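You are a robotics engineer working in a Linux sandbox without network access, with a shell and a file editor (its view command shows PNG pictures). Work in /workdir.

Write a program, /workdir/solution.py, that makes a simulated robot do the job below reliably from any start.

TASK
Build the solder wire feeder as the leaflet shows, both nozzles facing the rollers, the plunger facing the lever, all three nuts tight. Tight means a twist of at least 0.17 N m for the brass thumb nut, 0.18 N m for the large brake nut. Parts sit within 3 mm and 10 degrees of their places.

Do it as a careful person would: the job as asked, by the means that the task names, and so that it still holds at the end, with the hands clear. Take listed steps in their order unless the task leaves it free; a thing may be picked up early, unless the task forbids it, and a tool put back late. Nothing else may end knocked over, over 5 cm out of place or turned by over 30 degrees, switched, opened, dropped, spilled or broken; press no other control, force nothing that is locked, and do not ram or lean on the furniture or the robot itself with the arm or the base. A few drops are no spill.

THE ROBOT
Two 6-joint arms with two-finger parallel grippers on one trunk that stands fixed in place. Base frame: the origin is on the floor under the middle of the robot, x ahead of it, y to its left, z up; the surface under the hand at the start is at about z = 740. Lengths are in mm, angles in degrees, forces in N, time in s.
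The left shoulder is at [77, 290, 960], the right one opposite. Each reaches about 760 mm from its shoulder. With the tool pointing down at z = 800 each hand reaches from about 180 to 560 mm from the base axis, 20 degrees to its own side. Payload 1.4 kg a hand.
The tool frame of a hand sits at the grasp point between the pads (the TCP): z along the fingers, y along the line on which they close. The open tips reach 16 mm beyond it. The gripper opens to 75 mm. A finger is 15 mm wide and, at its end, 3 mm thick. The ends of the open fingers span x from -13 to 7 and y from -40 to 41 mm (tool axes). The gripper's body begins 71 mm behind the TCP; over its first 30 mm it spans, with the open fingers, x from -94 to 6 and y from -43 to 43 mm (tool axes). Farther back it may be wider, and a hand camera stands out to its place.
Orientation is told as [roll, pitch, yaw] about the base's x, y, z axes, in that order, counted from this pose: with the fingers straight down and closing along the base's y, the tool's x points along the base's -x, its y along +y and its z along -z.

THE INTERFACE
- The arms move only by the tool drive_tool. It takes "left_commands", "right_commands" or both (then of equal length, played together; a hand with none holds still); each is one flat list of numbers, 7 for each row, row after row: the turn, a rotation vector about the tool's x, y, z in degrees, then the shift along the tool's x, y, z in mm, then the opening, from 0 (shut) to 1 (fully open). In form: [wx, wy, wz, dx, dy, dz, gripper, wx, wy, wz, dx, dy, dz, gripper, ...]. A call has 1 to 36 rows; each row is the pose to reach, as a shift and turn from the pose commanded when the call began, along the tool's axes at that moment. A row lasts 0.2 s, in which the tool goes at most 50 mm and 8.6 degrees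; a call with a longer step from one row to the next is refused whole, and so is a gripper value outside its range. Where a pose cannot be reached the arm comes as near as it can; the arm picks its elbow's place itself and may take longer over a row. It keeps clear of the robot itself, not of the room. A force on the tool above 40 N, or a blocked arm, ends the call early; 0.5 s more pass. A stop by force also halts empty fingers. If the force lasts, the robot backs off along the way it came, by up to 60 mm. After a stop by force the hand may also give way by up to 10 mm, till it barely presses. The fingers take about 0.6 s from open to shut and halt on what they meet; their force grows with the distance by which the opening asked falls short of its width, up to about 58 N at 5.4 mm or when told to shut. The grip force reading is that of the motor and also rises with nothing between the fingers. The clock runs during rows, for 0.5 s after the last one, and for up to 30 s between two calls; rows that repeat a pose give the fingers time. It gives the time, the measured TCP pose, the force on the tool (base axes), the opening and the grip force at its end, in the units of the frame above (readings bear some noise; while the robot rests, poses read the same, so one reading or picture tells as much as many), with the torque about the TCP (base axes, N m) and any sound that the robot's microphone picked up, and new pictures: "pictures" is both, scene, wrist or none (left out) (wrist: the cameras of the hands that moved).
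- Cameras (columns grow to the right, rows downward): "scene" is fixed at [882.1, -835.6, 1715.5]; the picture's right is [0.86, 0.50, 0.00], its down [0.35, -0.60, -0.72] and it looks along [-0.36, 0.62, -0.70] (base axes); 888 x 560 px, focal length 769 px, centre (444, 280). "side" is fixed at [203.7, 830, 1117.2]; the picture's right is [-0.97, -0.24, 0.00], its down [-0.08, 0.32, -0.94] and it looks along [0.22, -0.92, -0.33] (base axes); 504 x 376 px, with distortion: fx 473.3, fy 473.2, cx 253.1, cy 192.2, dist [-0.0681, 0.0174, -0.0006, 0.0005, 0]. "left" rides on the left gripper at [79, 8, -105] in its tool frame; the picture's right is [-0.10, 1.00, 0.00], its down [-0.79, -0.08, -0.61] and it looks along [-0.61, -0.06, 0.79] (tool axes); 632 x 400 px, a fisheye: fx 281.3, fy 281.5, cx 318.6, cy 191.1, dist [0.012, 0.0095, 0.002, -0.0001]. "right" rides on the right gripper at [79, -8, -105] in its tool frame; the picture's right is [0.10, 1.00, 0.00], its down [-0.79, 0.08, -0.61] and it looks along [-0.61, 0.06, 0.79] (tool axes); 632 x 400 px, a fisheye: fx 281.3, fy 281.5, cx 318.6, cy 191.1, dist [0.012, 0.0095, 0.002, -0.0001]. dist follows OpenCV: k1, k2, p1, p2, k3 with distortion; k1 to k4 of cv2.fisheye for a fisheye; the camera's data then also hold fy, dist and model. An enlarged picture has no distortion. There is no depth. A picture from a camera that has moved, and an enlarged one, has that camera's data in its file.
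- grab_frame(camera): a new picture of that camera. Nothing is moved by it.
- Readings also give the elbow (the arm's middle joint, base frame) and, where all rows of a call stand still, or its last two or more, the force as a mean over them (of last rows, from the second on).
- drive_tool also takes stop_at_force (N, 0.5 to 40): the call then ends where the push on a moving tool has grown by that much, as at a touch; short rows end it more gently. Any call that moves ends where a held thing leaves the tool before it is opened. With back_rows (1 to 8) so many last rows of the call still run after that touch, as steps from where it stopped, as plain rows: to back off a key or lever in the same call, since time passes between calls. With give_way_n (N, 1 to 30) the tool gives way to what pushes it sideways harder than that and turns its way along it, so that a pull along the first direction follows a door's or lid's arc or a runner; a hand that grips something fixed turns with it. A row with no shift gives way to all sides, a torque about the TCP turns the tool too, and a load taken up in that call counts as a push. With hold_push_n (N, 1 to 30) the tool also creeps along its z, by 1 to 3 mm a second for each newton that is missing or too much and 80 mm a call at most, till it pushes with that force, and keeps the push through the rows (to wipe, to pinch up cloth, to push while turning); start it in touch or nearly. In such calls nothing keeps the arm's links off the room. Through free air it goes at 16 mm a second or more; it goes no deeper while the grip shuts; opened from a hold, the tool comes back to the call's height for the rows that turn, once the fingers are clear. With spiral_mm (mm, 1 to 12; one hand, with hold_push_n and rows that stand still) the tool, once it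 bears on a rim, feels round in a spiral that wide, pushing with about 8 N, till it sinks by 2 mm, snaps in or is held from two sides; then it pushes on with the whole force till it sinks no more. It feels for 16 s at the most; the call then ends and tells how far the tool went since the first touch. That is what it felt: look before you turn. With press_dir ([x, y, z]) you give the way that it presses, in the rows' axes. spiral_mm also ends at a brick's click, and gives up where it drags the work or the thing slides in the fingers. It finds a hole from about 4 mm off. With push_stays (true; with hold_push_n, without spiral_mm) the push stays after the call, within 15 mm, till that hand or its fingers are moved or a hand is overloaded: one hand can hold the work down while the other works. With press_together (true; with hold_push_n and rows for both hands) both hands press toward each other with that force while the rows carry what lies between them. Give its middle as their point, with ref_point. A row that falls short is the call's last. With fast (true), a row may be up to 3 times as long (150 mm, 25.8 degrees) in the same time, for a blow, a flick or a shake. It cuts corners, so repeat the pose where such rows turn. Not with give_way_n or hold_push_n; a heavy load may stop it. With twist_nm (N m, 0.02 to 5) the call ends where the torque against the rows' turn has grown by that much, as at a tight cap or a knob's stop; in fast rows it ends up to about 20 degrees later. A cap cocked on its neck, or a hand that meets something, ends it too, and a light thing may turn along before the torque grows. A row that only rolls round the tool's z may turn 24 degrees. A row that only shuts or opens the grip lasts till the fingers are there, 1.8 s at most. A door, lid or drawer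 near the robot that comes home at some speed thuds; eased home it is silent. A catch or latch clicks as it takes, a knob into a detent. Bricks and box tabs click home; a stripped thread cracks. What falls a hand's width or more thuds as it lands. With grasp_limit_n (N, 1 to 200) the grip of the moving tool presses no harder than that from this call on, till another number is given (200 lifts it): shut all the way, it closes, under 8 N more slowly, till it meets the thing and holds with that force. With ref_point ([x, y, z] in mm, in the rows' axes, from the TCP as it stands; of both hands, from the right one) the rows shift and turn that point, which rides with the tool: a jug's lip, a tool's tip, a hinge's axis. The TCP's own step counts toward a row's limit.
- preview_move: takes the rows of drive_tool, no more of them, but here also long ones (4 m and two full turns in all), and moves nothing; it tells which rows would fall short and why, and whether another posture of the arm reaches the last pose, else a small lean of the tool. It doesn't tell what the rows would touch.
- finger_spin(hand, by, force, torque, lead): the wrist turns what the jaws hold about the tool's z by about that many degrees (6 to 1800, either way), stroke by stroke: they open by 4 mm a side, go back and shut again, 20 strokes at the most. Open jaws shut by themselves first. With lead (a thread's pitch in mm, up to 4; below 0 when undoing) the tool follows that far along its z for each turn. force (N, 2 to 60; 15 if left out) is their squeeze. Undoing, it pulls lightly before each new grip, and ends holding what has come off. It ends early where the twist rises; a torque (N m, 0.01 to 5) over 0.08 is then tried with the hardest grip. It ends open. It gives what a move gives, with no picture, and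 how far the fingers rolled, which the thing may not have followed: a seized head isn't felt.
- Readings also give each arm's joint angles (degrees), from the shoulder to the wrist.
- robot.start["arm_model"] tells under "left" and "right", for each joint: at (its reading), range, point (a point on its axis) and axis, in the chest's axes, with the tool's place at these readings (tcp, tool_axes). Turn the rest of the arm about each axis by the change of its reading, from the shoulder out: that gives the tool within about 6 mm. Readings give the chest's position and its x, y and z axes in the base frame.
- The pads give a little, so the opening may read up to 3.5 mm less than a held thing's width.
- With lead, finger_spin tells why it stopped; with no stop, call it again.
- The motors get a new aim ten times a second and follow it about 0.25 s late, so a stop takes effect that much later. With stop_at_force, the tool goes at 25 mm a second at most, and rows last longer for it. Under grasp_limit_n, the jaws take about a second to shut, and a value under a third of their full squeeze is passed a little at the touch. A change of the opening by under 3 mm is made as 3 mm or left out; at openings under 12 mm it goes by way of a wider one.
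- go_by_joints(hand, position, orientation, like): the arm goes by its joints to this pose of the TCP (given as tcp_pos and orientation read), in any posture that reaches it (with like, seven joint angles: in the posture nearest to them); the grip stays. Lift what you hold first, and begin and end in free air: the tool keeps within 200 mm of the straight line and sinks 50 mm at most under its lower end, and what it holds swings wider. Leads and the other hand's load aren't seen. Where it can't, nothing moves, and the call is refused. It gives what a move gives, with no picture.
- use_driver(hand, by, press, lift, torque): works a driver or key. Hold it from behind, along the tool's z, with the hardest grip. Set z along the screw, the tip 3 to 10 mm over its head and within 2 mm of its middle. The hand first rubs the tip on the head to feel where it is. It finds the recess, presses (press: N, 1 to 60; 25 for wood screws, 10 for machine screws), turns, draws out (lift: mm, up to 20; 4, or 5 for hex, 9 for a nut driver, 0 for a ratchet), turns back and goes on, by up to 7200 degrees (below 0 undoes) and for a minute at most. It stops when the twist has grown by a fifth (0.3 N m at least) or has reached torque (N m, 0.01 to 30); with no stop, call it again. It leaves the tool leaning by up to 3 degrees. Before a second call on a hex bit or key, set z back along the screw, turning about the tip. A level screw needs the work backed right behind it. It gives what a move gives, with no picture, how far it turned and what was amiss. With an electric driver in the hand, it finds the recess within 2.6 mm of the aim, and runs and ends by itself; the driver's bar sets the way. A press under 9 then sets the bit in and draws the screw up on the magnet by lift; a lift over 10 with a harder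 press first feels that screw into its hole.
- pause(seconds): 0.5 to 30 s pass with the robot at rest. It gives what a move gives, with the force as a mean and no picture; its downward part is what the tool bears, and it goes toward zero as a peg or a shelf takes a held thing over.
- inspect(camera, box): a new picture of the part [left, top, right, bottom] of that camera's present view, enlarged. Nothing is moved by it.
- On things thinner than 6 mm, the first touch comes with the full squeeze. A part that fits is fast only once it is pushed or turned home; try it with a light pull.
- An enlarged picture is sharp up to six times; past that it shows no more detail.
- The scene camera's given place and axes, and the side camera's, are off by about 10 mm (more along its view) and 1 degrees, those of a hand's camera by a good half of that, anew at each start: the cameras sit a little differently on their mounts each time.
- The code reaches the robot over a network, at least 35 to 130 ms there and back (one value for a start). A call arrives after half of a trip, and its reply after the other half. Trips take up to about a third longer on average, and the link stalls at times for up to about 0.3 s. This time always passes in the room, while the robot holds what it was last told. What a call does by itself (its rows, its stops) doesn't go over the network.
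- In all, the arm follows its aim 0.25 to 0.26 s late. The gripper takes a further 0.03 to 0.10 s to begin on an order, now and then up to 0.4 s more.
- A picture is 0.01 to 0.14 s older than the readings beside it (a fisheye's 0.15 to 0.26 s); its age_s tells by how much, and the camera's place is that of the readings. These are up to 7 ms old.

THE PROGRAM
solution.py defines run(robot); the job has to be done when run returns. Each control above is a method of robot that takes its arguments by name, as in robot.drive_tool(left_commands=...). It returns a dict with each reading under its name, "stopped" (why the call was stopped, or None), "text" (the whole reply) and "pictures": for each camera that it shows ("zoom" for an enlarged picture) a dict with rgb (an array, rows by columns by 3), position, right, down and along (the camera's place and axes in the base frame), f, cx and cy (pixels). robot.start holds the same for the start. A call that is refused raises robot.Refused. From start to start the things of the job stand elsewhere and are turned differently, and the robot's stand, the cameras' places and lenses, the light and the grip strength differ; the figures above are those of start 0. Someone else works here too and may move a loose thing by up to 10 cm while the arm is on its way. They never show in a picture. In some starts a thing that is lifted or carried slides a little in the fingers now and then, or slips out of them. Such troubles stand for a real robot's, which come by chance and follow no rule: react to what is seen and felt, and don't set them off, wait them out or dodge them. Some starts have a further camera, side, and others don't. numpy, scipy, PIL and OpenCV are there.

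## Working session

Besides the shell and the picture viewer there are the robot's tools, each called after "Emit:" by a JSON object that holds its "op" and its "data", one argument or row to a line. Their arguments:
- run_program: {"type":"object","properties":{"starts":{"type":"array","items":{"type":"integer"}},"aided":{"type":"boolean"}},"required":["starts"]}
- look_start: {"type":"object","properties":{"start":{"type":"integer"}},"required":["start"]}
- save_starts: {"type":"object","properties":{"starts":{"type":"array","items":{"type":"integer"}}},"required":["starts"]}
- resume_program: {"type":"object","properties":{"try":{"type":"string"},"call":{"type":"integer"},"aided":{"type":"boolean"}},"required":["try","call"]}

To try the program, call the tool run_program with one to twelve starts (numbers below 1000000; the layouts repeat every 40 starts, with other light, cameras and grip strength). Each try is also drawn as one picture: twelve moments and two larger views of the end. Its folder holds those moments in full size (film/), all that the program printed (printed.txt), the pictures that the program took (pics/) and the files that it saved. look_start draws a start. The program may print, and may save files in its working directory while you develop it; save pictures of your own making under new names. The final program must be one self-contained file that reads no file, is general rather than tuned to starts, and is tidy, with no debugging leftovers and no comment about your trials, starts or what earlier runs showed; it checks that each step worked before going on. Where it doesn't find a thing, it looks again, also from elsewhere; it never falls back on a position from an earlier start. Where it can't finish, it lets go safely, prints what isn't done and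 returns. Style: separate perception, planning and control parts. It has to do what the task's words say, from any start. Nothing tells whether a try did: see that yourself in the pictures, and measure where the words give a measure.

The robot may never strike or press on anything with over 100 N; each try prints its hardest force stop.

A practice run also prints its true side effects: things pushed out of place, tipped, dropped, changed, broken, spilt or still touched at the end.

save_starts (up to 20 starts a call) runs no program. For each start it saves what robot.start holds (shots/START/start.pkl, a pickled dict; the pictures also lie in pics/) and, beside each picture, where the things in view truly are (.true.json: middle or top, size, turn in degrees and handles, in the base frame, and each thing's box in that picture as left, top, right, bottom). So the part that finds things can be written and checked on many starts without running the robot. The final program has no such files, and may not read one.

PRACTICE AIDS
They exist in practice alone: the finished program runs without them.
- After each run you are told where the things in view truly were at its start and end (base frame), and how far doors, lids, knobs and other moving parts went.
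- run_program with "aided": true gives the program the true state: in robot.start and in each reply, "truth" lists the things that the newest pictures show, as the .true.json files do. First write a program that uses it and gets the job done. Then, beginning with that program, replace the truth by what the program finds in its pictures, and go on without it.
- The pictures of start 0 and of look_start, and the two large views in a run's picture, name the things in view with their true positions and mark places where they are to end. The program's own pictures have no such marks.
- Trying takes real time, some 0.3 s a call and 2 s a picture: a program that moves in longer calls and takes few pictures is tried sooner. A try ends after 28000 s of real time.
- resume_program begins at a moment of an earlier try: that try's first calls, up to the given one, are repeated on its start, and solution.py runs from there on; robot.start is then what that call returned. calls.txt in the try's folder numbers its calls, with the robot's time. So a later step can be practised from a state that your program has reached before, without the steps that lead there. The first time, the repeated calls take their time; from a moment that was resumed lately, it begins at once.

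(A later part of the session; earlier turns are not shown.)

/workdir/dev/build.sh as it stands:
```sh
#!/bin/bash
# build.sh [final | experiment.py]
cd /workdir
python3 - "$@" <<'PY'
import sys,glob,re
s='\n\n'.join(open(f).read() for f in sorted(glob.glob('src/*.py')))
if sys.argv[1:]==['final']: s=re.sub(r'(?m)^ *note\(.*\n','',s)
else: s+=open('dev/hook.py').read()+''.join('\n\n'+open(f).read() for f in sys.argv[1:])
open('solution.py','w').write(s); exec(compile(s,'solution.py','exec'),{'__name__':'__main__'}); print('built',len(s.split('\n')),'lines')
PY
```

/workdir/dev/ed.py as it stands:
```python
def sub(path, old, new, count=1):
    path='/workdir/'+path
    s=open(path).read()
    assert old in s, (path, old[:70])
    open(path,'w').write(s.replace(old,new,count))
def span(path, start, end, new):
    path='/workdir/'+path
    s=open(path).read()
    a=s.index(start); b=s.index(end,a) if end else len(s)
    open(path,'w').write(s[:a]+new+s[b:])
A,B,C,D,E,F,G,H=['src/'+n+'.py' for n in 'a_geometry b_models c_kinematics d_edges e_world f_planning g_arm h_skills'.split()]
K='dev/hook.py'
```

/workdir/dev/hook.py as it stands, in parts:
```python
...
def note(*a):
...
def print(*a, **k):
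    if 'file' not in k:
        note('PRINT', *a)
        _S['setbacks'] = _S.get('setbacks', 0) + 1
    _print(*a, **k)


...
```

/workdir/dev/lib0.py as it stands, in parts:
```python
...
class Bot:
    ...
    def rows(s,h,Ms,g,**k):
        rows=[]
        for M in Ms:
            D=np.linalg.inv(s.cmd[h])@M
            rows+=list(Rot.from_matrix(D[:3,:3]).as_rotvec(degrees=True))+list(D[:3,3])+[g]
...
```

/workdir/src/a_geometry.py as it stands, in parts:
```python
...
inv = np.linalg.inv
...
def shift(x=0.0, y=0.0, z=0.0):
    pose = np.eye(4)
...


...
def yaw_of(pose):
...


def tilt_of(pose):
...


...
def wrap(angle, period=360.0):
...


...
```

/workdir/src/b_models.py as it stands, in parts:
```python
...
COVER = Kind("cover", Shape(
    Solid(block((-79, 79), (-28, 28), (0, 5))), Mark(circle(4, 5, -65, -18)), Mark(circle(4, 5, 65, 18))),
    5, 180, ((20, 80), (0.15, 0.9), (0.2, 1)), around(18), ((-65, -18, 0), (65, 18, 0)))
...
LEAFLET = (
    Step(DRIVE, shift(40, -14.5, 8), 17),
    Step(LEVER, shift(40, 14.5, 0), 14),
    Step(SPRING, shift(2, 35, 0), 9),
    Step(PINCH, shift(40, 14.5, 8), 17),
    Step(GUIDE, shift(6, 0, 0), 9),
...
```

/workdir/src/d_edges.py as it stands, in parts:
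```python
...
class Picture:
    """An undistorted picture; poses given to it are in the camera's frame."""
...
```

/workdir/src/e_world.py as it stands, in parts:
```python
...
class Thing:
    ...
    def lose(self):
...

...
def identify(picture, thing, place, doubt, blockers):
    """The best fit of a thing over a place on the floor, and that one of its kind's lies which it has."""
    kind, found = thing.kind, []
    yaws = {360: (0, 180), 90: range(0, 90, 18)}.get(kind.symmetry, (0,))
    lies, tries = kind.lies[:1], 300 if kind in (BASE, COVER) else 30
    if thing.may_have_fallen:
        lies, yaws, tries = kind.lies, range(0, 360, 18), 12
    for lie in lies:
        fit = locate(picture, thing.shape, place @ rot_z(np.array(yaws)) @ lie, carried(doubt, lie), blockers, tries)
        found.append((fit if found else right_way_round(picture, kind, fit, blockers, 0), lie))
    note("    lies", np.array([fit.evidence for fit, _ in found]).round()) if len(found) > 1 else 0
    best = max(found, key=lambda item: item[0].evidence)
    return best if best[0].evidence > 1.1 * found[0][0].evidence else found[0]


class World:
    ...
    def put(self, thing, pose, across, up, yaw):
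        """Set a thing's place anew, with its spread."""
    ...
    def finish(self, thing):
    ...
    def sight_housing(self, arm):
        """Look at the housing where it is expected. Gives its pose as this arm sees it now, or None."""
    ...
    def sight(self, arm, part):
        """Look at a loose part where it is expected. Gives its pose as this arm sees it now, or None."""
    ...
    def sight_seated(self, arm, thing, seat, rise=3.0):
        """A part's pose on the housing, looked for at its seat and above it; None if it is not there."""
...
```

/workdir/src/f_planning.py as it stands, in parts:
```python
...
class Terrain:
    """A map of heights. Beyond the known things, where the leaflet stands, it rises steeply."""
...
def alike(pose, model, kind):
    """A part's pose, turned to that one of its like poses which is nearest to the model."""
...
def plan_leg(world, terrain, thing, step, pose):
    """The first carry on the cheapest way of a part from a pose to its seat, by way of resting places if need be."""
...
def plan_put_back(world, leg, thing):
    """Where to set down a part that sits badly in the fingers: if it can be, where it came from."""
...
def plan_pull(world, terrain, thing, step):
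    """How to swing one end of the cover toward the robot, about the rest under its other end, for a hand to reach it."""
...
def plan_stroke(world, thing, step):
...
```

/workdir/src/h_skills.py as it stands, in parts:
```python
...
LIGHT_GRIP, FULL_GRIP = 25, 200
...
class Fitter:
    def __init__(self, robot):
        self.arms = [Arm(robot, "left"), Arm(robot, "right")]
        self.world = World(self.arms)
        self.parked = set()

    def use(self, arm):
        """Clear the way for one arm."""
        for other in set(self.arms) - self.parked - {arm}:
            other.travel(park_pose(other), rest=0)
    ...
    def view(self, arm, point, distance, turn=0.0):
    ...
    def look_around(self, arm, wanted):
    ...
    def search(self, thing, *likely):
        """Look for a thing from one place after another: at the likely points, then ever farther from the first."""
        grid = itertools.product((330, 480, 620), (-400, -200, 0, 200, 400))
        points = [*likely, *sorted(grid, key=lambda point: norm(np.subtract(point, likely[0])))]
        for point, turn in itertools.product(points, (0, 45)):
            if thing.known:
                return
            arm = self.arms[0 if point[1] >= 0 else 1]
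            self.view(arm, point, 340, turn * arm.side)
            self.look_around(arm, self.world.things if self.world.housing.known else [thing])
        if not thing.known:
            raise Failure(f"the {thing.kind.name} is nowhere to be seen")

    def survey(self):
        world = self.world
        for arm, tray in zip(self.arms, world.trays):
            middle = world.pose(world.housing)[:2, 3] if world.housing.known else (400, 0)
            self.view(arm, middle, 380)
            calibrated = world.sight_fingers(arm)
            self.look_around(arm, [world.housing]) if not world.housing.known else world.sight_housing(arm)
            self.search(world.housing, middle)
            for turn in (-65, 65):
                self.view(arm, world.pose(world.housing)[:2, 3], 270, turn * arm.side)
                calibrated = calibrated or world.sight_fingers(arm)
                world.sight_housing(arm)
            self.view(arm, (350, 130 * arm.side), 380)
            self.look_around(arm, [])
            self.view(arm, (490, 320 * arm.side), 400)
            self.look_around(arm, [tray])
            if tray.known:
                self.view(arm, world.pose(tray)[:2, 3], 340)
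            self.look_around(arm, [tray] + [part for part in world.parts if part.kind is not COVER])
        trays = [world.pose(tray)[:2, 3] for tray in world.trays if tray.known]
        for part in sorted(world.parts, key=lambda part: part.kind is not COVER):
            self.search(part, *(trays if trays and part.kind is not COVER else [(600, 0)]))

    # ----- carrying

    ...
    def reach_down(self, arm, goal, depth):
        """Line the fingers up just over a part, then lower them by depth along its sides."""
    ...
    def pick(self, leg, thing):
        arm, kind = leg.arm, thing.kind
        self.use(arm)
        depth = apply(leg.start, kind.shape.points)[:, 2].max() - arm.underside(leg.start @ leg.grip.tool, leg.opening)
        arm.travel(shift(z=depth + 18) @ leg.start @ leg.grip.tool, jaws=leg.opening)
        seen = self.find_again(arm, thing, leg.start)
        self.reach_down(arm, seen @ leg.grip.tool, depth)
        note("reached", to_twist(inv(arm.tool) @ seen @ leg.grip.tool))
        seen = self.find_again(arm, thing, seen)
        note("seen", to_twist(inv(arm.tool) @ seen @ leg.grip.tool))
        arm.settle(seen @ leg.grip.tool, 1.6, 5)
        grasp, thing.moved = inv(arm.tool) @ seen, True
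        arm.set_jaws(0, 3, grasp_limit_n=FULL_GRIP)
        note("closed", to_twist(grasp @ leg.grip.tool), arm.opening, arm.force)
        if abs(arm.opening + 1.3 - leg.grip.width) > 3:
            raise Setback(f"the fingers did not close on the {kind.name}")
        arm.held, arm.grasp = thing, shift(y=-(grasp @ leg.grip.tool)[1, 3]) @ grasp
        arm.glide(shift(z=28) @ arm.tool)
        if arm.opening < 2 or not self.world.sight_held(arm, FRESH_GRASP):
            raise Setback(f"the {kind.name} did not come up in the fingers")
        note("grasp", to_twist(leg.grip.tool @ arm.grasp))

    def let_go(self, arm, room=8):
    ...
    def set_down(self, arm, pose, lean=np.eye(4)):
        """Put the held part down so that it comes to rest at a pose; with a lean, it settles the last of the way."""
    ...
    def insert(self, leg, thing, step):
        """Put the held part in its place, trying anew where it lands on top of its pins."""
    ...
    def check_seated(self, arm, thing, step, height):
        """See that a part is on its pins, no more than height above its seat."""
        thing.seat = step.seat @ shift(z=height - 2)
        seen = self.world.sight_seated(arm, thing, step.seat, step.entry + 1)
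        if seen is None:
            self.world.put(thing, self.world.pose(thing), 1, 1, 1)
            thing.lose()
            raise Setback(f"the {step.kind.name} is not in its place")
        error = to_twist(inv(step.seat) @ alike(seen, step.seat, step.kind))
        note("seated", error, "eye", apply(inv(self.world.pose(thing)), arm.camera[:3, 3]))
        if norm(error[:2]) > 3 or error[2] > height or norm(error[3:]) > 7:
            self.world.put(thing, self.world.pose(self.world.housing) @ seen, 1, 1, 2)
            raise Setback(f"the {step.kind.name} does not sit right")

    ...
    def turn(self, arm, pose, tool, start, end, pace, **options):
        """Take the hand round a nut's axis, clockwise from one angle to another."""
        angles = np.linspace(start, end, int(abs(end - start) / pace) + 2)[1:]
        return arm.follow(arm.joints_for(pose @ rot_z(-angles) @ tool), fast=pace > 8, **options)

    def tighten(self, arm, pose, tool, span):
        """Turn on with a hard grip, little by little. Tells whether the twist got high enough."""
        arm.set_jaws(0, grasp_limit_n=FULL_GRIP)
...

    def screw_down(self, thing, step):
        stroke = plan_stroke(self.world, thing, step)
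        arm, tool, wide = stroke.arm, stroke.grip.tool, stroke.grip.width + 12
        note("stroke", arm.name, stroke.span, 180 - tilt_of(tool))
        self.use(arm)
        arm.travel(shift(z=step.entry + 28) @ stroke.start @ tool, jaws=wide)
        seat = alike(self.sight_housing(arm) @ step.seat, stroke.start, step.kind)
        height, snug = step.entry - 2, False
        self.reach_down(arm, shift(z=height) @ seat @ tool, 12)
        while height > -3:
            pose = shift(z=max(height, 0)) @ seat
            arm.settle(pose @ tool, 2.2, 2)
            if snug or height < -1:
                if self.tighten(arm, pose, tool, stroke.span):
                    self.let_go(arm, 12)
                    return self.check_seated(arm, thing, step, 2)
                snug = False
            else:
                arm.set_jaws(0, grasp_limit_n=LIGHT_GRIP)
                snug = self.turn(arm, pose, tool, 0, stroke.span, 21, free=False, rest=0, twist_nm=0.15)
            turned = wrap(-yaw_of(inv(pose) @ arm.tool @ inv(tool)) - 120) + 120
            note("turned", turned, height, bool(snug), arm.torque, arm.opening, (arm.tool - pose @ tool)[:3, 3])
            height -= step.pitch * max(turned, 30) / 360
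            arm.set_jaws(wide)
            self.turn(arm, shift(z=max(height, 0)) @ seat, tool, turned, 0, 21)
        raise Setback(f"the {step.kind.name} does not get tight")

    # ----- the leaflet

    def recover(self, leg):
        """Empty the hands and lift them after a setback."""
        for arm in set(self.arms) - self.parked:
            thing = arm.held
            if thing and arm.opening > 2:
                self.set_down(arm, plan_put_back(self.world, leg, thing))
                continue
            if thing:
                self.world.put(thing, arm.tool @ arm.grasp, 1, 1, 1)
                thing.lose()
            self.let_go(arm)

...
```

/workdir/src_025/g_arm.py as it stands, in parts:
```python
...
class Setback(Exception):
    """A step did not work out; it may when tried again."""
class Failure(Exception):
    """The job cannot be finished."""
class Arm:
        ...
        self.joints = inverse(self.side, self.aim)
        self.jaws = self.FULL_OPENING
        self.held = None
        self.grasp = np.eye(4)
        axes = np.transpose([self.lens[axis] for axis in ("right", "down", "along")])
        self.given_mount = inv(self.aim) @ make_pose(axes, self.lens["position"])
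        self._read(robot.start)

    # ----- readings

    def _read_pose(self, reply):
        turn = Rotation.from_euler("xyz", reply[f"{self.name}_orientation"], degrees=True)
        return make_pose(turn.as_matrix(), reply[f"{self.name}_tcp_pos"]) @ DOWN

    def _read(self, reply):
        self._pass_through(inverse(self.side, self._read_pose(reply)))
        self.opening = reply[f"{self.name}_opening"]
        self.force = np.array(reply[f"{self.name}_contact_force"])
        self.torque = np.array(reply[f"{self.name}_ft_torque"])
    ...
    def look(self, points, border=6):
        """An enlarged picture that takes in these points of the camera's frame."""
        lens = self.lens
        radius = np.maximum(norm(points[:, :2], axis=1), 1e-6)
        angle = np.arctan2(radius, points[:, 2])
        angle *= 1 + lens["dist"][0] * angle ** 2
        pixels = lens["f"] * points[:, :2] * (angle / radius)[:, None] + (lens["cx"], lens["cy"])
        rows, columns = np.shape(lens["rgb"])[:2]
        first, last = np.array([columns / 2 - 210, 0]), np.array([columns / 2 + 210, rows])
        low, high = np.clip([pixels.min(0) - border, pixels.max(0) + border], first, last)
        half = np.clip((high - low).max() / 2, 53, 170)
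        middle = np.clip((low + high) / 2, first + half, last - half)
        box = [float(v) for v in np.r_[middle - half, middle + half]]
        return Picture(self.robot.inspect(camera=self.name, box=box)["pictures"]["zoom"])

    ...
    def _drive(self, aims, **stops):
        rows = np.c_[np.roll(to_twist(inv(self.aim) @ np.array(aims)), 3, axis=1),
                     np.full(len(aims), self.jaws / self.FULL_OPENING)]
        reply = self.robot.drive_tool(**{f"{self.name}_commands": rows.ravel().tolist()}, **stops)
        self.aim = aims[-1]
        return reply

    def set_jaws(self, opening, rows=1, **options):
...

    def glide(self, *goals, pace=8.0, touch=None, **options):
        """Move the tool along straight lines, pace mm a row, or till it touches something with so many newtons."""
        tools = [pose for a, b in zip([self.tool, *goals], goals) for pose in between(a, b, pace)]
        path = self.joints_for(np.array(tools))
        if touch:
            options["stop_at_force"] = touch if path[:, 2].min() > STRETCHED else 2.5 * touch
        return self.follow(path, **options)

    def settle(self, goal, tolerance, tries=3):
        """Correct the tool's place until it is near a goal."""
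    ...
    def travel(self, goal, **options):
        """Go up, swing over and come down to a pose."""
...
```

```bash
cd /workdir/dev; cat > /tmp/e2.py <<'E'
from ed import *
sub(G,'''        return Picture(self.robot.inspect(camera=self.name, box=box)["pictures"]["zoom"])''','''        return Picture(self._call(self.robot.inspect, camera=self.name, box=box)["pictures"]["zoom"])''')
sub(G,'''self.robot.drive_tool(**{f"{self.name}_commands": rows.ravel().tolist()}, **stops)''','''self._call(self.robot.drive_tool, **{f"{self.name}_commands": rows.ravel().tolist()}, **stops)''')
sub(G,'''    # ----- readings

''','''    def _call(self, control, **arguments):
        try:
            return control(**arguments)
        except self.robot.Refused as refusal:
            raise Setback(f"the robot refused a call ({refusal})") from refusal

    # ----- readings

''')
sub(H,'''        self.parked = set()

''','''        self.parked = set()
        self.leg = None             # the latest carry
        self.interrupted = False    # by a setback, so that a hand may be down among the things or hold a part

''')
sub(H,'''            self.look_around(arm, self.world.things if self.world.housing.known else [thing])
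''','''            self.look_around(arm, self.world.things if self.world.housing.known else [thing])
            if thing.known and thing.may_have_fallen:
                self.view(arm, self.world.pose(thing)[:2, 3], 260, 20 * arm.side)
                if self.world.sight(arm, thing) is None:
                    thing.lose()
''')
sub(H,'''        seen = self.world.sight_seated(arm, thing, step.seat, step.entry + 1)
        if seen is None:
''','''        seen = self.world.sight_seated(arm, thing, step.seat, step.entry + 1)
        for turn in (0, -60, 60):
            if seen is None:
                self.view(arm, self.world.pose(thing)[:2, 3], 270, turn)
                seen = self.world.sight_seated(arm, thing, step.seat, step.entry + 1)
        if seen is None:
''')
sub(H,'''        """Take the hand round a nut's axis, clockwise from one angle to another."""
''','''        """Take the hand round a nut's axis, clockwise from one angle to another.

        The wrist trails the larger joints and drags a tilted hand off the axis, so that goes more slowly.
        """
        pace = min(pace, 170 / max(180 - tilt_of(tool), 1))
''')
span(H,'    def screw_down(',None,'''    def screw_down(self, thing, step):
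        """Spin a started nut down with a light grip, stroke by stroke, and tighten it when it is snug."""
        stroke = plan_stroke(self.world, thing, step)
        arm, tool, wide = stroke.arm, stroke.grip.tool, stroke.grip.width + 12
        note("stroke", arm.name, stroke.span, 180 - tilt_of(tool))
        self.use(arm)
        arm.travel(shift(z=step.entry + 28) @ stroke.start @ tool, jaws=wide)
        seat = alike(self.sight_housing(arm) @ step.seat, stroke.start, step.kind)
        height, snug, tight = (thing.seat - step.seat)[2, 3], False, False
        self.reach_down(arm, shift(z=height) @ seat @ tool, 12)
        while height > -3:
            pose = shift(z=max(height, 0)) @ seat
            arm.settle(pose @ tool, 2.2, 2)
            if snug or height < -1:
                snug, tight = False, self.tighten(arm, pose, tool, stroke.span)
            else:
                arm.set_jaws(0, grasp_limit_n=LIGHT_GRIP)
                snug = self.turn(arm, pose, tool, 0, stroke.span, 21, free=False, rest=0, twist_nm=SNUG)
            turned = wrap(-yaw_of(inv(pose) @ arm.tool @ inv(tool)) - 120) + 120
            note("turned", turned, height, bool(snug), arm.torque, arm.opening, (arm.tool - pose @ tool)[:3, 3])
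            if not arm.is_shut_on(stroke.grip.width):
                raise Setback(f"the fingers have lost the {step.kind.name}")
            if tight:
                self.let_go(arm, 12)
                return self.check_seated(arm, thing, step, 2)
            height -= step.pitch * max(turned, 30) / 360
            thing.seat = shift(z=max(height, 0)) @ step.seat
            arm.set_jaws(wide)
            self.turn(arm, shift(z=max(height, 0)) @ seat, tool, turned, 0, 21)
        raise Setback(f"the {step.kind.name} does not get tight")

    # ----- the leaflet

    def carry(self, thing, step):
        """Bring a loose part to its seat, or one stage nearer to it."""
        world, terrain = self.world, Terrain(self.world, thing)
        leg = plan_leg(world, terrain, thing, step, world.pose(thing))
        pull = plan_pull(world, terrain, thing, step) if thing.kind is COVER else None
        note("leg", leg, *((pull.arm.name, pull.cost) if pull else ()))
        if pull and not (leg and leg.cost < pull.cost):
            return self.pull(pull, thing)
        if leg is None:
            thing.lose()
            raise Setback(f"no hand can take the {thing.kind.name} where it lies")
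        self.leg = leg
        try:
            self.pick(leg, thing)
            if leg.final:
                self.insert(leg, thing, step)
            else:
                self.set_down(leg.arm, leg.end, leg.grip.lean)
        except Setback:
            thing.misses[leg.arm, leg.grip] += 1
            raise

    def advance(self, thing, step):
        """Do what a part needs next. Tells whether it is fitted."""
        for wanted in (self.world.housing, thing):
            self.search(wanted, self.world.pose(wanted)[:2, 3])
        if thing.seat is None:
            self.carry(thing, step)
        if thing.seat is not None and step.pitch:
            self.screw_down(thing, step)
        return thing.seat is not None

    def recover(self):
        """Empty the hands and lift them after a setback."""
        for arm in self.arms:
            thing = arm.held
            if thing and arm.opening > 2:
                self.set_down(arm, plan_put_back(self.world, self.leg, thing))
            elif arm not in self.parked:
                if thing:
                    self.world.put(thing, arm.tool @ arm.grasp, 1, 1, 1)
                self.let_go(arm)
            if thing:
                thing.lose()
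        self.interrupted = False

    def persist(self, action, tries):
        """Repeat an action till it tells that it is done, recovering from each setback."""
        for _ in range(tries):
            try:
                if self.interrupted:
                    self.recover()
                if action():
                    return
            except Setback as setback:
                print(f"Setback: {setback}.")
                self.interrupted = True
        raise Failure("too many setbacks")

    def fit(self, step):
        thing = next(part for part in self.world.parts if part.kind is step.kind and not part.done)
        self.persist(lambda: self.advance(thing, step), 20)
        self.world.finish(thing)

    def withdraw(self):
        self.use(None)
        return True


def run(robot):
    fitter = Fitter(robot)
    try:
        try:
            fitter.persist(fitter.survey, 3)
            for step in LEAFLET:
                fitter.fit(step)
        finally:
            fitter.persist(fitter.withdraw, 4)
    except Failure as failure:
        print(f"Stopped: {failure}.")
    left = [part.kind.name for part in fitter.world.parts if not part.done]
    print(f"Not fitted: {', '.join(left)}." if left else "The feeder is built and its three nuts are tight.")
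''')
sub(H,'''        if abs(arm.opening + 1.3 - leg.grip.width) > 3:''','''        if not arm.is_shut_on(leg.grip.width):''')
sub(G,'''    def glide(self''','''    def is_shut_on(self, width):
        """Whether the jaws have halted on a thing of this width, allowing for the give of the pads."""
        return abs(self.opening + 1.3 - width) < 3

    def glide(self''')
sub(H,'''            self.search(part, *(trays if trays and part.kind is not COVER else [(600, 0)]))
''','''            self.search(part, *(trays if trays and part.kind is not COVER else [(600, 0)]))
        return True
''')
sub(H,'''            self.look_around(arm, [world.housing]) if not world.housing.known else world.sight_housing(arm)
''','''            if world.housing.known:
                world.sight_housing(arm)
            else:
                self.look_around(arm, [world.housing])
''')
sub(E,'''    note("    lies", np.array([fit.evidence for fit, _ in found]).round()) if len(found) > 1 else 0
''','')
E
PYTHONPATH=. python3 /tmp/e2.py; cd ..; dev/build.sh; grep -n "^def _expected\|^class Picture" -A62 src/d_edges.py | sed -n 1,75p
```

```text
built 2098 lines
5:class Picture:
6-    """An undistorted picture; poses given to it are in the camera's frame."""
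7-
8-    DIRECTIONS = 8
9-
10-    def __init__(self, data):
11-        self.rgb = np.asarray(data["rgb"])
12-        self.smooth = cv2.GaussianBlur(self.rgb.astype(np.float32), (0, 0), 0.7)
13-        self.f = data["f"]
14-        self.centre = np.array([data["cx"], data["cy"]]) - 0.5
15-        self.size = np.array(self.rgb.shape[1::-1])
16-
17-    def project(self, points):
18-        return self.f * points[..., :2] / np.maximum(points[..., 2:], 1.0) + self.centre
19-
20-    def rays(self, pixels):
21-        flat = (np.asarray(pixels, float) - self.centre) / self.f
22-        return np.concatenate([flat, np.ones_like(flat[..., :1])], axis=-1)
23-
24-    def shows(self, pixels, border=3):
25-        return ((pixels > border) & (pixels < self.size - 1 - border)).all(-1)
26-
27-    def colours(self, pixels):
28-        return cv2.remap(self.smooth, pixels.astype(np.float32), None, cv2.INTER_LINEAR,
29-                         borderMode=cv2.BORDER_REPLICATE)
30-
31-    def cells(self, pixels):
32-        whole = np.clip(np.rint(pixels), 0, self.size - 1).astype(int)
33-        return whole[..., 1], whole[..., 0]
34-
35-    @cached_property
36-    def hsv(self):
37-        return cv2.cvtColor(cv2.blur(self.smooth, (3, 3)) / 255, cv2.COLOR_RGB2HSV)
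38-
39-    def has_colour(self, pixels, colour):
40-        (low, high), hsv = np.transpose(colour), self.hsv[self.cells(pixels)]
41-        hsv[..., 0] = (hsv[..., 0] - low[0]) % 360 + low[0]
42-        return ((hsv >= low) & (hsv <= high + 1e-3)).all(-1) & self.shows(pixels)
43-
44-    @cached_property
45-    def edge_map(self):
46-        """For each direction and pixel, the nearest edge pixel of about that direction."""
47-        soft = cv2.GaussianBlur(self.smooth, (0, 0), 0.8)
48-        dx, dy = (cv2.Sobel(soft, cv2.CV_32F, *order) for order in ((1, 0), (0, 1)))
49-        level = max(22.0, 4.0 * np.median(np.hypot(dx, dy)[::4, ::4]))
50-        rows, columns = np.nonzero(cv2.Canny(dx.astype(np.int16), dy.astype(np.int16), level, 1.7 * level, None, True))
51-        dx, dy = dx[rows, columns], dy[rows, columns]
52-        heading = np.degrees(np.arctan2(2 * (dx * dy).sum(1), (dx * dx - dy * dy).sum(1))) / 2 + 90
53-        nearest = np.empty((self.DIRECTIONS, *self.rgb.shape[:2], 2), np.int16)
54-        for k in range(self.DIRECTIONS):
55-            chosen = np.abs(wrap(heading - k * 180 / self.DIRECTIONS, 180)) < 21
56-            blank = np.ones(self.rgb.shape[:2], np.uint8)
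57-            blank[rows[chosen], columns[chosen]] = 0
58-            labels = cv2.distanceTransformWithLabels(blank, cv2.DIST_L2, 3, labelType=cv2.DIST_LABEL_PIXEL)[1]
59-            nearest[k] = np.vstack([(-999, -999), np.c_[columns, rows][chosen]]).astype(np.int16)[labels]
60-        return nearest
61-
62-    def nearest_edge(self, pixels, along):
63-        direction = np.rint(np.arctan2(along[..., 1], along[..., 0]) * self.DIRECTIONS / np.pi).astype(int)
64-        return self.edge_map[(direction % self.DIRECTIONS, *self.cells(pixels))]
65-
66-
67-def in_sight(points, blockers):
```

Emit:
{"op": "run_program", "data": {
  "starts": [224,225,226,227,228,229,230,231,232,233,234,235]
}}

```text
start 224: the program crashed; ended at 606 s after 375 calls; force stops 1, the hardest at 40 N; side effects: none; picture: runs/027_start224/film.png
truly, at the start (base frame, mm): feeder housing middle [418.0, -49.0, 787.0], turned 160.0 degrees; drive roller middle [421.0, -268.0, 751.0], turned -99.0 degrees; pinch lever middle [529.0, -321.0, 756.0], turned -99.0 degrees; pinch roller middle [411.0, -327.0, 751.0], turned -99.0 degrees; spring block middle [508.0, -434.0, 754.0], turned -99.0 degrees; wire guide middle [482.0, -283.0, 755.0], turned -9.0 degrees; wire guide middle [471.0, -352.0, 755.0], turned -9.0 degrees; spacer sleeve middle [401.0, -386.0, 757.0], turned -99.0 degrees; spacer sleeve middle [394.0, -431.0, 757.0], turned -99.0 degrees; amber roller cover middle [605.0, -92.0, 754.0], turned -85.0 degrees; brake disc middle [405.0, 212.0, 748.0], turned -85.0 degrees; small solder spool middle [498.0, 289.0, 760.0], turned -85.0 degrees; pressure collar middle [412.0, 142.0, 749.0], turned -85.0 degrees; brass thumb nut middle [506.0, 206.0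, 751.0], turned 95.0 degrees; brass thumb nut middle [512.0, 146.0, 751.0], turned 95.0 degrees; large brake nut middle [399.0, 282.0, 751.0], turned 95.0 degrees
truly, at the end (base frame, mm): feeder housing middle [418.0, -47.0, 787.0], turned 161.0 degrees; drive roller middle [385.0, -20.0, 789.0], turned -19.0 degrees; pinch lever middle [376.0, -47.0, 786.0], turned -19.0 degrees; pinch roller middle [377.0, -47.0, 789.0], turned -29.0 degrees; spring block middle [406.0, -76.0, 784.0], turned 161.0 degrees; wire guide middle [353.0, -24.0, 785.0], turned -19.0 degrees; wire guide middle [408.0, -43.0, 785.0], turned 161.0 degrees; spacer sleeve middle [312.0, -29.0, 787.0], turned -38.0 degrees; spacer sleeve middle [447.0, -38.0, 787.0], turned -38.0 degrees; amber roller cover middle [380.0, -33.0, 803.0], turned 161.0 degrees; brake disc middle [405.0, 212.0, 748.0], turned -85.0 degrees; small solder spool middle [498.0, 289.0, 760.0], turned -85.0 degrees; pressure collar middle [412.0, 142.0, 749.0], turned -85.0 degrees; brass thumb nut middle [506.0, 206.0, 751.0], turned 95.0 degrees; brass thumb nut middle [447.0, -37.0, 819.0], turned -9.0 degrees; large brake nut middle [399.0, 282.0, 751.0], turned 95.0 degrees
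Setback: the cover does not lie as expected.
Setback: the brass nut did not come up in the fingers.
Setback: the right arm was stopped on its way.
Traceback (most recent call last):
  File "solution.py", line 2093, in run
    (experiment if 'experiment' in globals() else _run)(_Robot(robot))
    ~~~~~~~~~~~~~~~~~~~~~~~~~~~~~~~~~~~~~~~~~~~~~~~~~~~^^^^^^^^^^^^^^^
  File "solution.py", line 1953, in run
    fitter.fit(step)
    ~~~~~~~~~~^^^^^^
  File "solution.py", line 2077, in _fit_step
    return _fit(self, step)
  File "solution.py", line 1939, in fit
    self.persist(lambda: self.advance(thing, step), 20)
    ~~~~~~~~~~~~^^^^^^^^^^^^^^^^^^^^^^^^^^^^^^^^^^^^^^^
  File "solution.py", line 1930, in persist
    if action():
       ~~~~~~^^
  File "solution.py", line 1939, in <lambda>
    self.persist(lambda: self.advance(thing, step), 20)
                         ~~~~~~~~~~~~^^^^^^^^^^^^^
  File "solution.py", line 1907, in advance
    self.screw_down(thing, step)
    ~~~~~~~~~~~~~~~^^^^^^^^^^^^^
  File "solution.py", line 1862, in screw_down
    snug = self.turn(arm, pose, tool, 0, stroke.span, 21, free=False, rest=0, twist_nm=SNUG)
                                                                                       ^^^^
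NameError: name 'SNUG' is not defined

start 225: the program crashed; ended at 579 s after 356 calls; force stops 0; side effects: none; picture: runs/027_start225/film.png
truly, at the start (base frame, mm): feeder housing middle [391.0, -11.0, 787.0], turned -134.0 degrees; drive roller middle [369.0, -234.0, 751.0], turned -95.0 degrees; pinch lever middle [482.0, -279.0, 756.0], turned -95.0 degrees; pinch roller middle [364.0, -293.0, 751.0], turned -95.0 degrees; spring block middle [469.0, -393.0, 754.0], turned -95.0 degrees; wire guide middle [432.0, -244.0, 755.0], turned -5.0 degrees; wire guide middle [425.0, -314.0, 755.0], turned -5.0 degrees; spacer sleeve middle [359.0, -353.0, 757.0], turned -95.0 degrees; spacer sleeve middle [355.0, -398.0, 757.0], turned -95.0 degrees; amber roller cover middle [569.0, -47.0, 754.0], turned -90.0 degrees; brake disc middle [380.0, 352.0, 748.0], turned -111.0 degrees; small solder spool middle [498.0, 379.0, 760.0], turned -111.0 degrees; pressure collar middle [355.0, 287.0, 749.0], turned -111.0 degrees; brass thumb nut middle [468.0, 301.0, 751.0], turned 69.0 degrees; brass thumb nut middle [446.0, 245.0, 751.0], turned 69.0 degrees; large brake nut middle [406.0, 417.0, 751.0], turned 69.0 degrees
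truly, at the end (base frame, mm): feeder housing middle [392.0, -8.0, 787.0], turned -134.0 degrees; drive roller middle [354.0, -27.0, 789.0], turned -44.0 degrees; pinch lever middle [375.0, -47.0, 786.0], turned -134.0 degrees; pinch roller middle [375.0, -46.0, 789.0], turned -120.0 degrees; spring block middle [414.0, -32.0, 784.0], turned -134.0 degrees; wire guide middle [344.0, -57.0, 785.0], turned 46.0 degrees; wire guide middle [384.0, -16.0, 785.0], turned -134.0 degrees; spacer sleeve middle [332.0, -96.0, 787.0], turned -49.0 degrees; spacer sleeve middle [396.0, 22.0, 787.0], turned -30.0 degrees; amber roller cover middle [363.0, -38.0, 803.0], turned -134.0 degrees; brake disc middle [380.0, 352.0, 748.0], turned -111.0 degrees; small solder spool middle [498.0, 379.0, 760.0], turned -111.0 degrees; pressure collar middle [355.0, 287.0, 749.0], turned -111.0 degrees; brass thumb nut middle [468.0, 301.0, 751.0], turned 69.0 degrees; brass thumb nut middle [396.0, 22.0, 819.0], turned -64.0 degrees; large brake nut middle [406.0, 417.0, 751.0], turned 69.0 degrees
Setback: the left arm was stopped on its way.
Traceback (most recent call last):
  File "solution.py", line 2093, in run
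    (experiment if 'experiment' in globals() else _run)(_Robot(robot))
    ~~~~~~~~~~~~~~~~~~~~~~~~~~~~~~~~~~~~~~~~~~~~~~~~~~~^^^^^^^^^^^^^^^
  File "solution.py", line 1953, in run
    fitter.fit(step)
    ~~~~~~~~~~^^^^^^
  File "solution.py", line 2077, in _fit_step
    return _fit(self, step)
  File "solution.py", line 1939, in fit
    self.persist(lambda: self.advance(thing, step), 20)
    ~~~~~~~~~~~~^^^^^^^^^^^^^^^^^^^^^^^^^^^^^^^^^^^^^^^
  File "solution.py", line 1930, in persist
    if action():
       ~~~~~~^^
  File "solution.py", line 1939, in <lambda>
    self.persist(lambda: self.advance(thing, step), 20)
                         ~~~~~~~~~~~~^^^^^^^^^^^^^
  File "solution.py", line 1907, in advance
    self.screw_down(thing, step)
    ~~~~~~~~~~~~~~~^^^^^^^^^^^^^
  File "solution.py", line 1862, in screw_down
    snug = self.turn(arm, pose, tool, 0, stroke.span, 21, free=False, rest=0, twist_nm=SNUG)
                                                                                       ^^^^
NameError: name 'SNUG' is not defined

start 226: the program crashed; ended at 686 s after 410 calls; force stops 0; side effects: none; picture: runs/027_start226/film.png
truly, at the start (base frame, mm): feeder housing middle [396.0, -3.0, 787.0], turned 4.0 degrees; drive roller middle [525.0, -224.0, 751.0], turned -122.0 degrees; pinch lever middle [604.0, -316.0, 756.0], turned -122.0 degrees; pinch roller middle [493.0, -275.0, 751.0], turned -122.0 degrees; spring block middle [541.0, -412.0, 754.0], turned -122.0 degrees; wire guide middle [575.0, -262.0, 755.0], turned -32.0 degrees; wire guide middle [538.0, -321.0, 755.0], turned -32.0 degrees; spacer sleeve middle [461.0, -326.0, 757.0], turned -122.0 degrees; spacer sleeve middle [437.0, -364.0, 757.0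], turned -122.0 degrees; amber roller cover middle [622.0, -24.0, 754.0], turned -82.0 degrees; brake disc middle [378.0, 252.0, 748.0], turned -97.0 degrees; small solder spool middle [486.0, 307.0, 760.0], turned -97.0 degrees; pressure collar middle [369.0, 183.0, 749.0], turned -97.0 degrees; brass thumb nut middle [475.0, 225.0, 751.0], turned 83.0 degrees; brass thumb nut middle [468.0, 165.0, 751.0], turned 83.0 degrees; large brake nut middle [387.0, 322.0, 751.0], turned 83.0 degrees
truly, at the end (base frame, mm): feeder housing middle [397.0, -6.0, 787.0], turned 5.0 degrees; drive roller middle [438.0, -16.0, 789.0], turned -84.0 degrees; pinch lever middle [435.0, 12.0, 786.0], turned 6.0 degrees; pinch roller middle [435.0, 12.0, 789.0], turned -43.0 degrees; spring block middle [395.0, 27.0, 784.0], turned 6.0 degrees; wire guide middle [465.0, 1.0, 785.0], turned -175.0 degrees; wire guide middle [407.0, -5.0, 785.0], turned 6.0 degrees; spacer sleeve middle [500.0, 22.0, 787.0], turned -81.0 degrees; spacer sleeve middle [375.0, -26.0, 787.0], turned -78.0 degrees; amber roller cover middle [438.0, -2.0, 803.0], turned 5.0 degrees; brake disc middle [378.0, 252.0, 748.0], turned -97.0 degrees; small solder spool middle [486.0, 307.0, 760.0], turned -97.0 degrees; pressure collar middle [369.0, 183.0, 749.0], turned -97.0 degrees; brass thumb nut middle [374.0, -26.0, 819.0], turned -71.0 degrees; brass thumb nut middle [468.0, 165.0, 751.0], turned 83.0 degrees; large brake nut middle [387.0, 322.0, 751.0], turned 83.0 degrees
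Setback: the spring block is not where it was.
Setback: the brass nut has slid in the fingers.
Setback: the left arm was stopped on its way.
Traceback (most recent call last):
  File "solution.py", line 2093, in run
    (experiment if 'experiment' in globals() else _run)(_Robot(robot))
    ~~~~~~~~~~~~~~~~~~~~~~~~~~~~~~~~~~~~~~~~~~~~~~~~~~~^^^^^^^^^^^^^^^
  File "solution.py", line 1953, in run
    fitter.fit(step)
    ~~~~~~~~~~^^^^^^
  File "solution.py", line 2077, in _fit_step
    return _fit(self, step)
  File "solution.py", line 1939, in fit
    self.persist(lambda: self.advance(thing, step), 20)
    ~~~~~~~~~~~~^^^^^^^^^^^^^^^^^^^^^^^^^^^^^^^^^^^^^^^
  File "solution.py", line 1930, in persist
    if action():
       ~~~~~~^^
  File "solution.py", line 1939, in <lambda>
    self.persist(lambda: self.advance(thing, step), 20)
                         ~~~~~~~~~~~~^^^^^^^^^^^^^
  File "solution.py", line 1907, in advance
    self.screw_down(thing, step)
    ~~~~~~~~~~~~~~~^^^^^^^^^^^^^
  File "solution.py", line 1862, in screw_down
    snug = self.turn(arm, pose, tool, 0, stroke.span, 21, free=False, rest=0, twist_nm=SNUG)
                                                                                       ^^^^
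NameError: name 'SNUG' is not defined

start 227: the program crashed; ended at 620 s after 378 calls; force stops 0; side effects: none; picture: runs/027_start227/film.png
truly, at the start (base frame, mm): feeder housing middle [405.0, 103.0, 787.0], turned 96.0 degrees; drive roller middle [448.0, -152.0, 751.0], turned -71.0 degrees; pinch lever middle [570.0, -147.0, 756.0], turned -71.0 degrees; pinch roller middle [468.0, -208.0, 751.0], turned -71.0 degrees; spring block middle [605.0, -257.0, 754.0], turned -71.0 degrees; wire guide middle [510.0, -136.0, 755.0], turned 19.0 degrees; wire guide middle [532.0, -202.0, 755.0], turned 19.0 degrees; spacer sleeve middle [487.0, -265.0, 757.0], turned -71.0 degrees; spacer sleeve middle [502.0, -308.0, 757.0], turned -71.0 degrees; amber roller cover middle [582.0, 57.0, 754.0], turned -90.0 degrees; brake disc middle [403.0, 378.0, 748.0], turned -91.0 degrees; small solder spool middle [505.0, 444.0, 760.0], turned -91.0 degrees; pressure collar middle [402.0, 308.0, 749.0], turned -91.0 degrees; brass thumb nut middle [503.0, 361.0, 751.0], turned 89.0 degrees; brass thumb nut middle [502.0, 301.0, 751.0], turned 89.0 degrees; large brake nut middle [405.0, 448.0, 751.0], turned 89.0 degrees
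truly, at the end (base frame, mm): feeder housing middle [428.0, 121.0, 787.0], turned 110.0 degrees; drive roller middle [428.0, 164.0, 789.0], turned -70.0 degrees; pinch lever middle [400.0, 154.0, 786.0], turned -70.0 degrees; pinch roller middle [400.0, 154.0, 789.0], turned -41.0 degrees; spring block middle [396.0, 112.0, 784.0], turned 110.0 degrees; wire guide middle [404.0, 186.0, 785.0], turned -70.0 degrees; wire guide middle [424.0, 132.0, 785.0], turned 110.0 degrees; spacer sleeve middle [375.0, 215.0, 787.0], turned -3.0 degrees; spacer sleeve middle [452.0, 105.0, 787.0], turned -10.0 degrees; amber roller cover middle [414.0, 159.0, 803.0], turned -70.0 degrees; brake disc middle [403.0, 382.0, 748.0], turned -91.0 degrees; small solder spool middle [505.0, 447.0, 760.0], turned -92.0 degrees; pressure collar middle [401.0, 312.0, 749.0], turned -91.0 degrees; brass thumb nut middle [502.0, 364.0, 751.0], turned 88.0 degrees; brass thumb nut middle [453.0, 105.0, 819.0], turned -49.0 degrees; large brake nut middle [405.0, 452.0, 751.0], turned 88.0 degrees
Setback: the left arm was stopped on its way.
Traceback (most recent call last):
  File "solution.py", line 2093, in run
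    (experiment if 'experiment' in globals() else _run)(_Robot(robot))
    ~~~~~~~~~~~~~~~~~~~~~~~~~~~~~~~~~~~~~~~~~~~~~~~~~~~^^^^^^^^^^^^^^^
  File "solution.py", line 1953, in run
    fitter.fit(step)
    ~~~~~~~~~~^^^^^^
  File "solution.py", line 2077, in _fit_step
    return _fit(self, step)
  File "solution.py", line 1939, in fit
    self.persist(lambda: self.advance(thing, step), 20)
    ~~~~~~~~~~~~^^^^^^^^^^^^^^^^^^^^^^^^^^^^^^^^^^^^^^^
  File "solution.py", line 1930, in persist
    if action():
       ~~~~~~^^
  File "solution.py", line 1939, in <lambda>
    self.persist(lambda: self.advance(thing, step), 20)
                         ~~~~~~~~~~~~^^^^^^^^^^^^^
  File "solution.py", line 1907, in advance
    self.screw_down(thing, step)
    ~~~~~~~~~~~~~~~^^^^^^^^^^^^^
  File "solution.py", line 1862, in screw_down
    snug = self.turn(arm, pose, tool, 0, stroke.span, 21, free=False, rest=0, twist_nm=SNUG)
                                                                                       ^^^^
NameError: name 'SNUG' is not defined

start 228: the program crashed; ended at 613 s after 374 calls; force stops 0; side effects: none; picture: runs/027_start228/film.png
truly, at the start (base frame, mm): feeder housing middle [440.0, -88.0, 787.0], turned -94.0 degrees; drive roller middle [519.0, -348.0, 751.0], turned -65.0 degrees; pinch lever middle [638.0, -330.0, 756.0], turned -65.0 degrees; pinch roller middle [544.0, -402.0, 751.0], turned -65.0 degrees; spring block middle [686.0, -435.0, 754.0], turned -65.0 degrees; wire guide middle [578.0, -325.0, 755.0], turned 25.0 degrees; wire guide middle [608.0, -389.0, 755.0], turned 25.0 degrees; spacer sleeve middle [570.0, -456.0, 757.0], turned -65.0 degrees; spacer sleeve middle [589.0, -497.0, 757.0],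 turned -65.0 degrees; amber roller cover middle [606.0, -8.0, 754.0], turned -108.0 degrees; brake disc middle [484.0, 239.0, 748.0], turned -89.0 degrees; small solder spool middle [582.0, 309.0, 760.0], turned -89.0 degrees; pressure collar middle [486.0, 169.0, 749.0], turned -89.0 degrees; brass thumb nut middle [584.0, 226.0, 751.0], turned 91.0 degrees; brass thumb nut middle [586.0, 166.0, 751.0], turned 91.0 degrees; large brake nut middle [482.0, 309.0, 751.0], turned 91.0 degrees
truly, at the end (base frame, mm): feeder housing middle [433.0, -84.0, 787.0], turned -92.0 degrees; drive roller middle [417.0, -123.0, 789.0], turned -2.0 degrees; pinch lever middle [446.0, -124.0, 786.0], turned -92.0 degrees; pinch roller middle [446.0, -124.0, 789.0], turned -38.0 degrees; spring block middle [465.0, -86.0, 784.0], turned -93.0 degrees; wire guide middle [430.0, -152.0, 785.0], turned 88.0 degrees; wire guide middle [432.0, -94.0, 785.0], turned -92.0 degrees; spacer sleeve middle [415.0, -59.0, 787.0], turned -13.0 degrees; spacer sleeve middle [447.0, -190.0, 787.0], turned -26.0 degrees; amber roller cover middle [430.0, -124.0, 803.0], turned -92.0 degrees; brake disc middle [484.0, 239.0, 748.0], turned -89.0 degrees; small solder spool middle [582.0, 309.0, 760.0], turned -89.0 degrees; pressure collar middle [486.0, 169.0, 749.0], turned -89.0 degrees; brass thumb nut middle [584.0, 226.0, 751.0], turned 91.0 degrees; brass thumb nut middle [415.0, -59.0, 819.0], turned -26.0 degrees; large brake nut middle [482.0, 309.0, 751.0], turned 91.0 degrees
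Setback: the right arm was stopped on its way.
Traceback (most recent call last):
  File "solution.py", line 2093, in run
    (experiment if 'experiment' in globals() else _run)(_Robot(robot))
    ~~~~~~~~~~~~~~~~~~~~~~~~~~~~~~~~~~~~~~~~~~~~~~~~~~~^^^^^^^^^^^^^^^
  File "solution.py", line 1953, in run
    fitter.fit(step)
    ~~~~~~~~~~^^^^^^
  File "solution.py", line 2077, in _fit_step
    return _fit(self, step)
  File "solution.py", line 1939, in fit
    self.persist(lambda: self.advance(thing, step), 20)
    ~~~~~~~~~~~~^^^^^^^^^^^^^^^^^^^^^^^^^^^^^^^^^^^^^^^
  File "solution.py", line 1930, in persist
    if action():
       ~~~~~~^^
  File "solution.py", line 1939, in <lambda>
    self.persist(lambda: self.advance(thing, step), 20)
                         ~~~~~~~~~~~~^^^^^^^^^^^^^
  File "solution.py", line 1907, in advance
    self.screw_down(thing, step)
    ~~~~~~~~~~~~~~~^^^^^^^^^^^^^
  File "solution.py", line 1862, in screw_down
    snug = self.turn(arm, pose, tool, 0, stroke.span, 21, free=False, rest=0, twist_nm=SNUG)
                                                                                       ^^^^
NameError: name 'SNUG' is not defined

start 229: the program crashed; ended at 568 s after 355 calls; force stops 0; side effects: none; picture: runs/027_start229/film.png
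truly, at the start (base frame, mm): feeder housing middle [451.0, -85.0, 787.0], turned 99.0 degrees; drive roller middle [395.0, -324.0, 751.0], turned -93.0 degrees; pinch lever middle [509.0, -365.0, 756.0], turned -93.0 degrees; pinch roller middle [392.0, -384.0, 751.0], turned -93.0 degrees; spring block middle [501.0, -479.0, 754.0], turned -93.0 degrees; wire guide middle [457.0, -332.0, 755.0], turned -3.0 degrees; wire guide middle [454.0, -402.0, 755.0], turned -3.0 degrees; spacer sleeve middle [389.0, -444.0, 757.0], turned -93.0 degrees; spacer sleeve middle [387.0, -489.0, 757.0], turned -93.0 degrees; amber roller cover middle [575.0, -69.0, 754.0], turned -82.0 degrees; brake disc middle [491.0, 270.0, 748.0], turned -103.0 degrees; small solder spool middle [604.0, 314.0, 760.0], turned -103.0 degrees; pressure collar middle [476.0, 202.0, 749.0], turned -103.0 degrees; brass thumb nut middle [586.0, 233.0, 751.0], turned 77.0 degrees; brass thumb nut middle [572.0, 175.0, 751.0], turned 77.0 degrees; large brake nut middle [507.0, 338.0, 751.0], turned 77.0 degrees
truly, at the end (base frame, mm): feeder housing middle [451.0, -85.0, 787.0], turned 99.0 degrees; drive roller middle [459.0, -43.0, 789.0], turned -82.0 degrees; pinch lever middle [431.0, -48.0, 786.0], turned -81.0 degrees; pinch roller middle [430.0, -48.0, 789.0], turned -54.0 degrees; spring block middle [418.0, -88.0, 784.0], turned 99.0 degrees; wire guide middle [440.0, -17.0, 785.0], turned -81.0 degrees; wire guide middle [449.0, -75.0, 785.0], turned 99.0 degrees; spacer sleeve middle [472.0, -106.0, 787.0], turned -34.0 degrees; spacer sleeve middle [418.0, 17.0, 787.0], turned -24.0 degrees; amber roller cover middle [445.0, -46.0, 803.0], turned -82.0 degrees; brake disc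 middle [491.0, 270.0, 748.0], turned -103.0 degrees; small solder spool middle [604.0, 314.0, 760.0], turned -103.0 degrees; pressure collar middle [476.0, 202.0, 749.0], turned -103.0 degrees; brass thumb nut middle [586.0, 233.0, 751.0], turned 77.0 degrees; brass thumb nut middle [472.0, -106.0, 819.0], turned 13.0 degrees; large brake nut middle [507.0, 338.0, 751.0], turned 77.0 degrees
Setback: the right arm was stopped on its way.
Traceback (most recent call last):
  File "solution.py", line 2093, in run
    (experiment if 'experiment' in globals() else _run)(_Robot(robot))
    ~~~~~~~~~~~~~~~~~~~~~~~~~~~~~~~~~~~~~~~~~~~~~~~~~~~^^^^^^^^^^^^^^^
  File "solution.py", line 1953, in run
    fitter.fit(step)
    ~~~~~~~~~~^^^^^^
  File "solution.py", line 2077, in _fit_step
    return _fit(self, step)
  File "solution.py", line 1939, in fit
    self.persist(lambda: self.advance(thing, step), 20)
    ~~~~~~~~~~~~^^^^^^^^^^^^^^^^^^^^^^^^^^^^^^^^^^^^^^^
  File "solution.py", line 1930, in persist
    if action():
       ~~~~~~^^
  File "solution.py", line 1939, in <lambda>
    self.persist(lambda: self.advance(thing, step), 20)
                         ~~~~~~~~~~~~^^^^^^^^^^^^^
  File "solution.py", line 1907, in advance
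    self.screw_down(thing, step)
    ~~~~~~~~~~~~~~~^^^^^^^^^^^^^
  File "solution.py", line 1862, in screw_down
    snug = self.turn(arm, pose, tool, 0, stroke.span, 21, free=False, rest=0, twist_nm=SNUG)
                                                                                       ^^^^
NameError: name 'SNUG' is not defined

start 230: the program crashed; ended at 520 s after 339 calls; force stops 0; side effects: none; picture: runs/027_start230/film.png
truly, at the start (base frame, mm): feeder housing middle [372.0, -64.0, 787.0], turned -72.0 degrees; drive roller middle [364.0, -262.0, 751.0], turned -90.0 degrees; pinch lever middle [480.0, -297.0, 756.0], turned -90.0 degrees; pinch roller middle [364.0, -322.0, 751.0], turned -90.0 degrees; spring block middle [478.0, -412.0, 754.0], turned -90.0 degrees; wire guide middle [427.0, -267.0, 755.0], turned 0.0 degrees; wire guide middle [427.0, -337.0, 755.0], turned 0.0 degrees; spacer sleeve middle [364.0, -382.0, 757.0], turned -90.0 degrees; spacer sleeve middle [365.0, -427.0, 757.0], turned -90.0 degrees; amber roller cover middle [513.0, -103.0, 754.0], turned -86.0 degrees; brake disc middle [455.0, 271.0, 748.0], turned -102.0 degrees; small solder spool middle [567.0, 318.0, 760.0], turned -102.0 degrees; pressure collar middle [441.0, 203.0, 749.0], turned -102.0 degrees; brass thumb nut middle [550.0, 236.0, 751.0], turned 78.0 degrees; brass thumb nut middle [538.0, 178.0, 751.0], turned 78.0 degrees; large brake nut middle [469.0, 340.0, 751.0], turned 78.0 degrees
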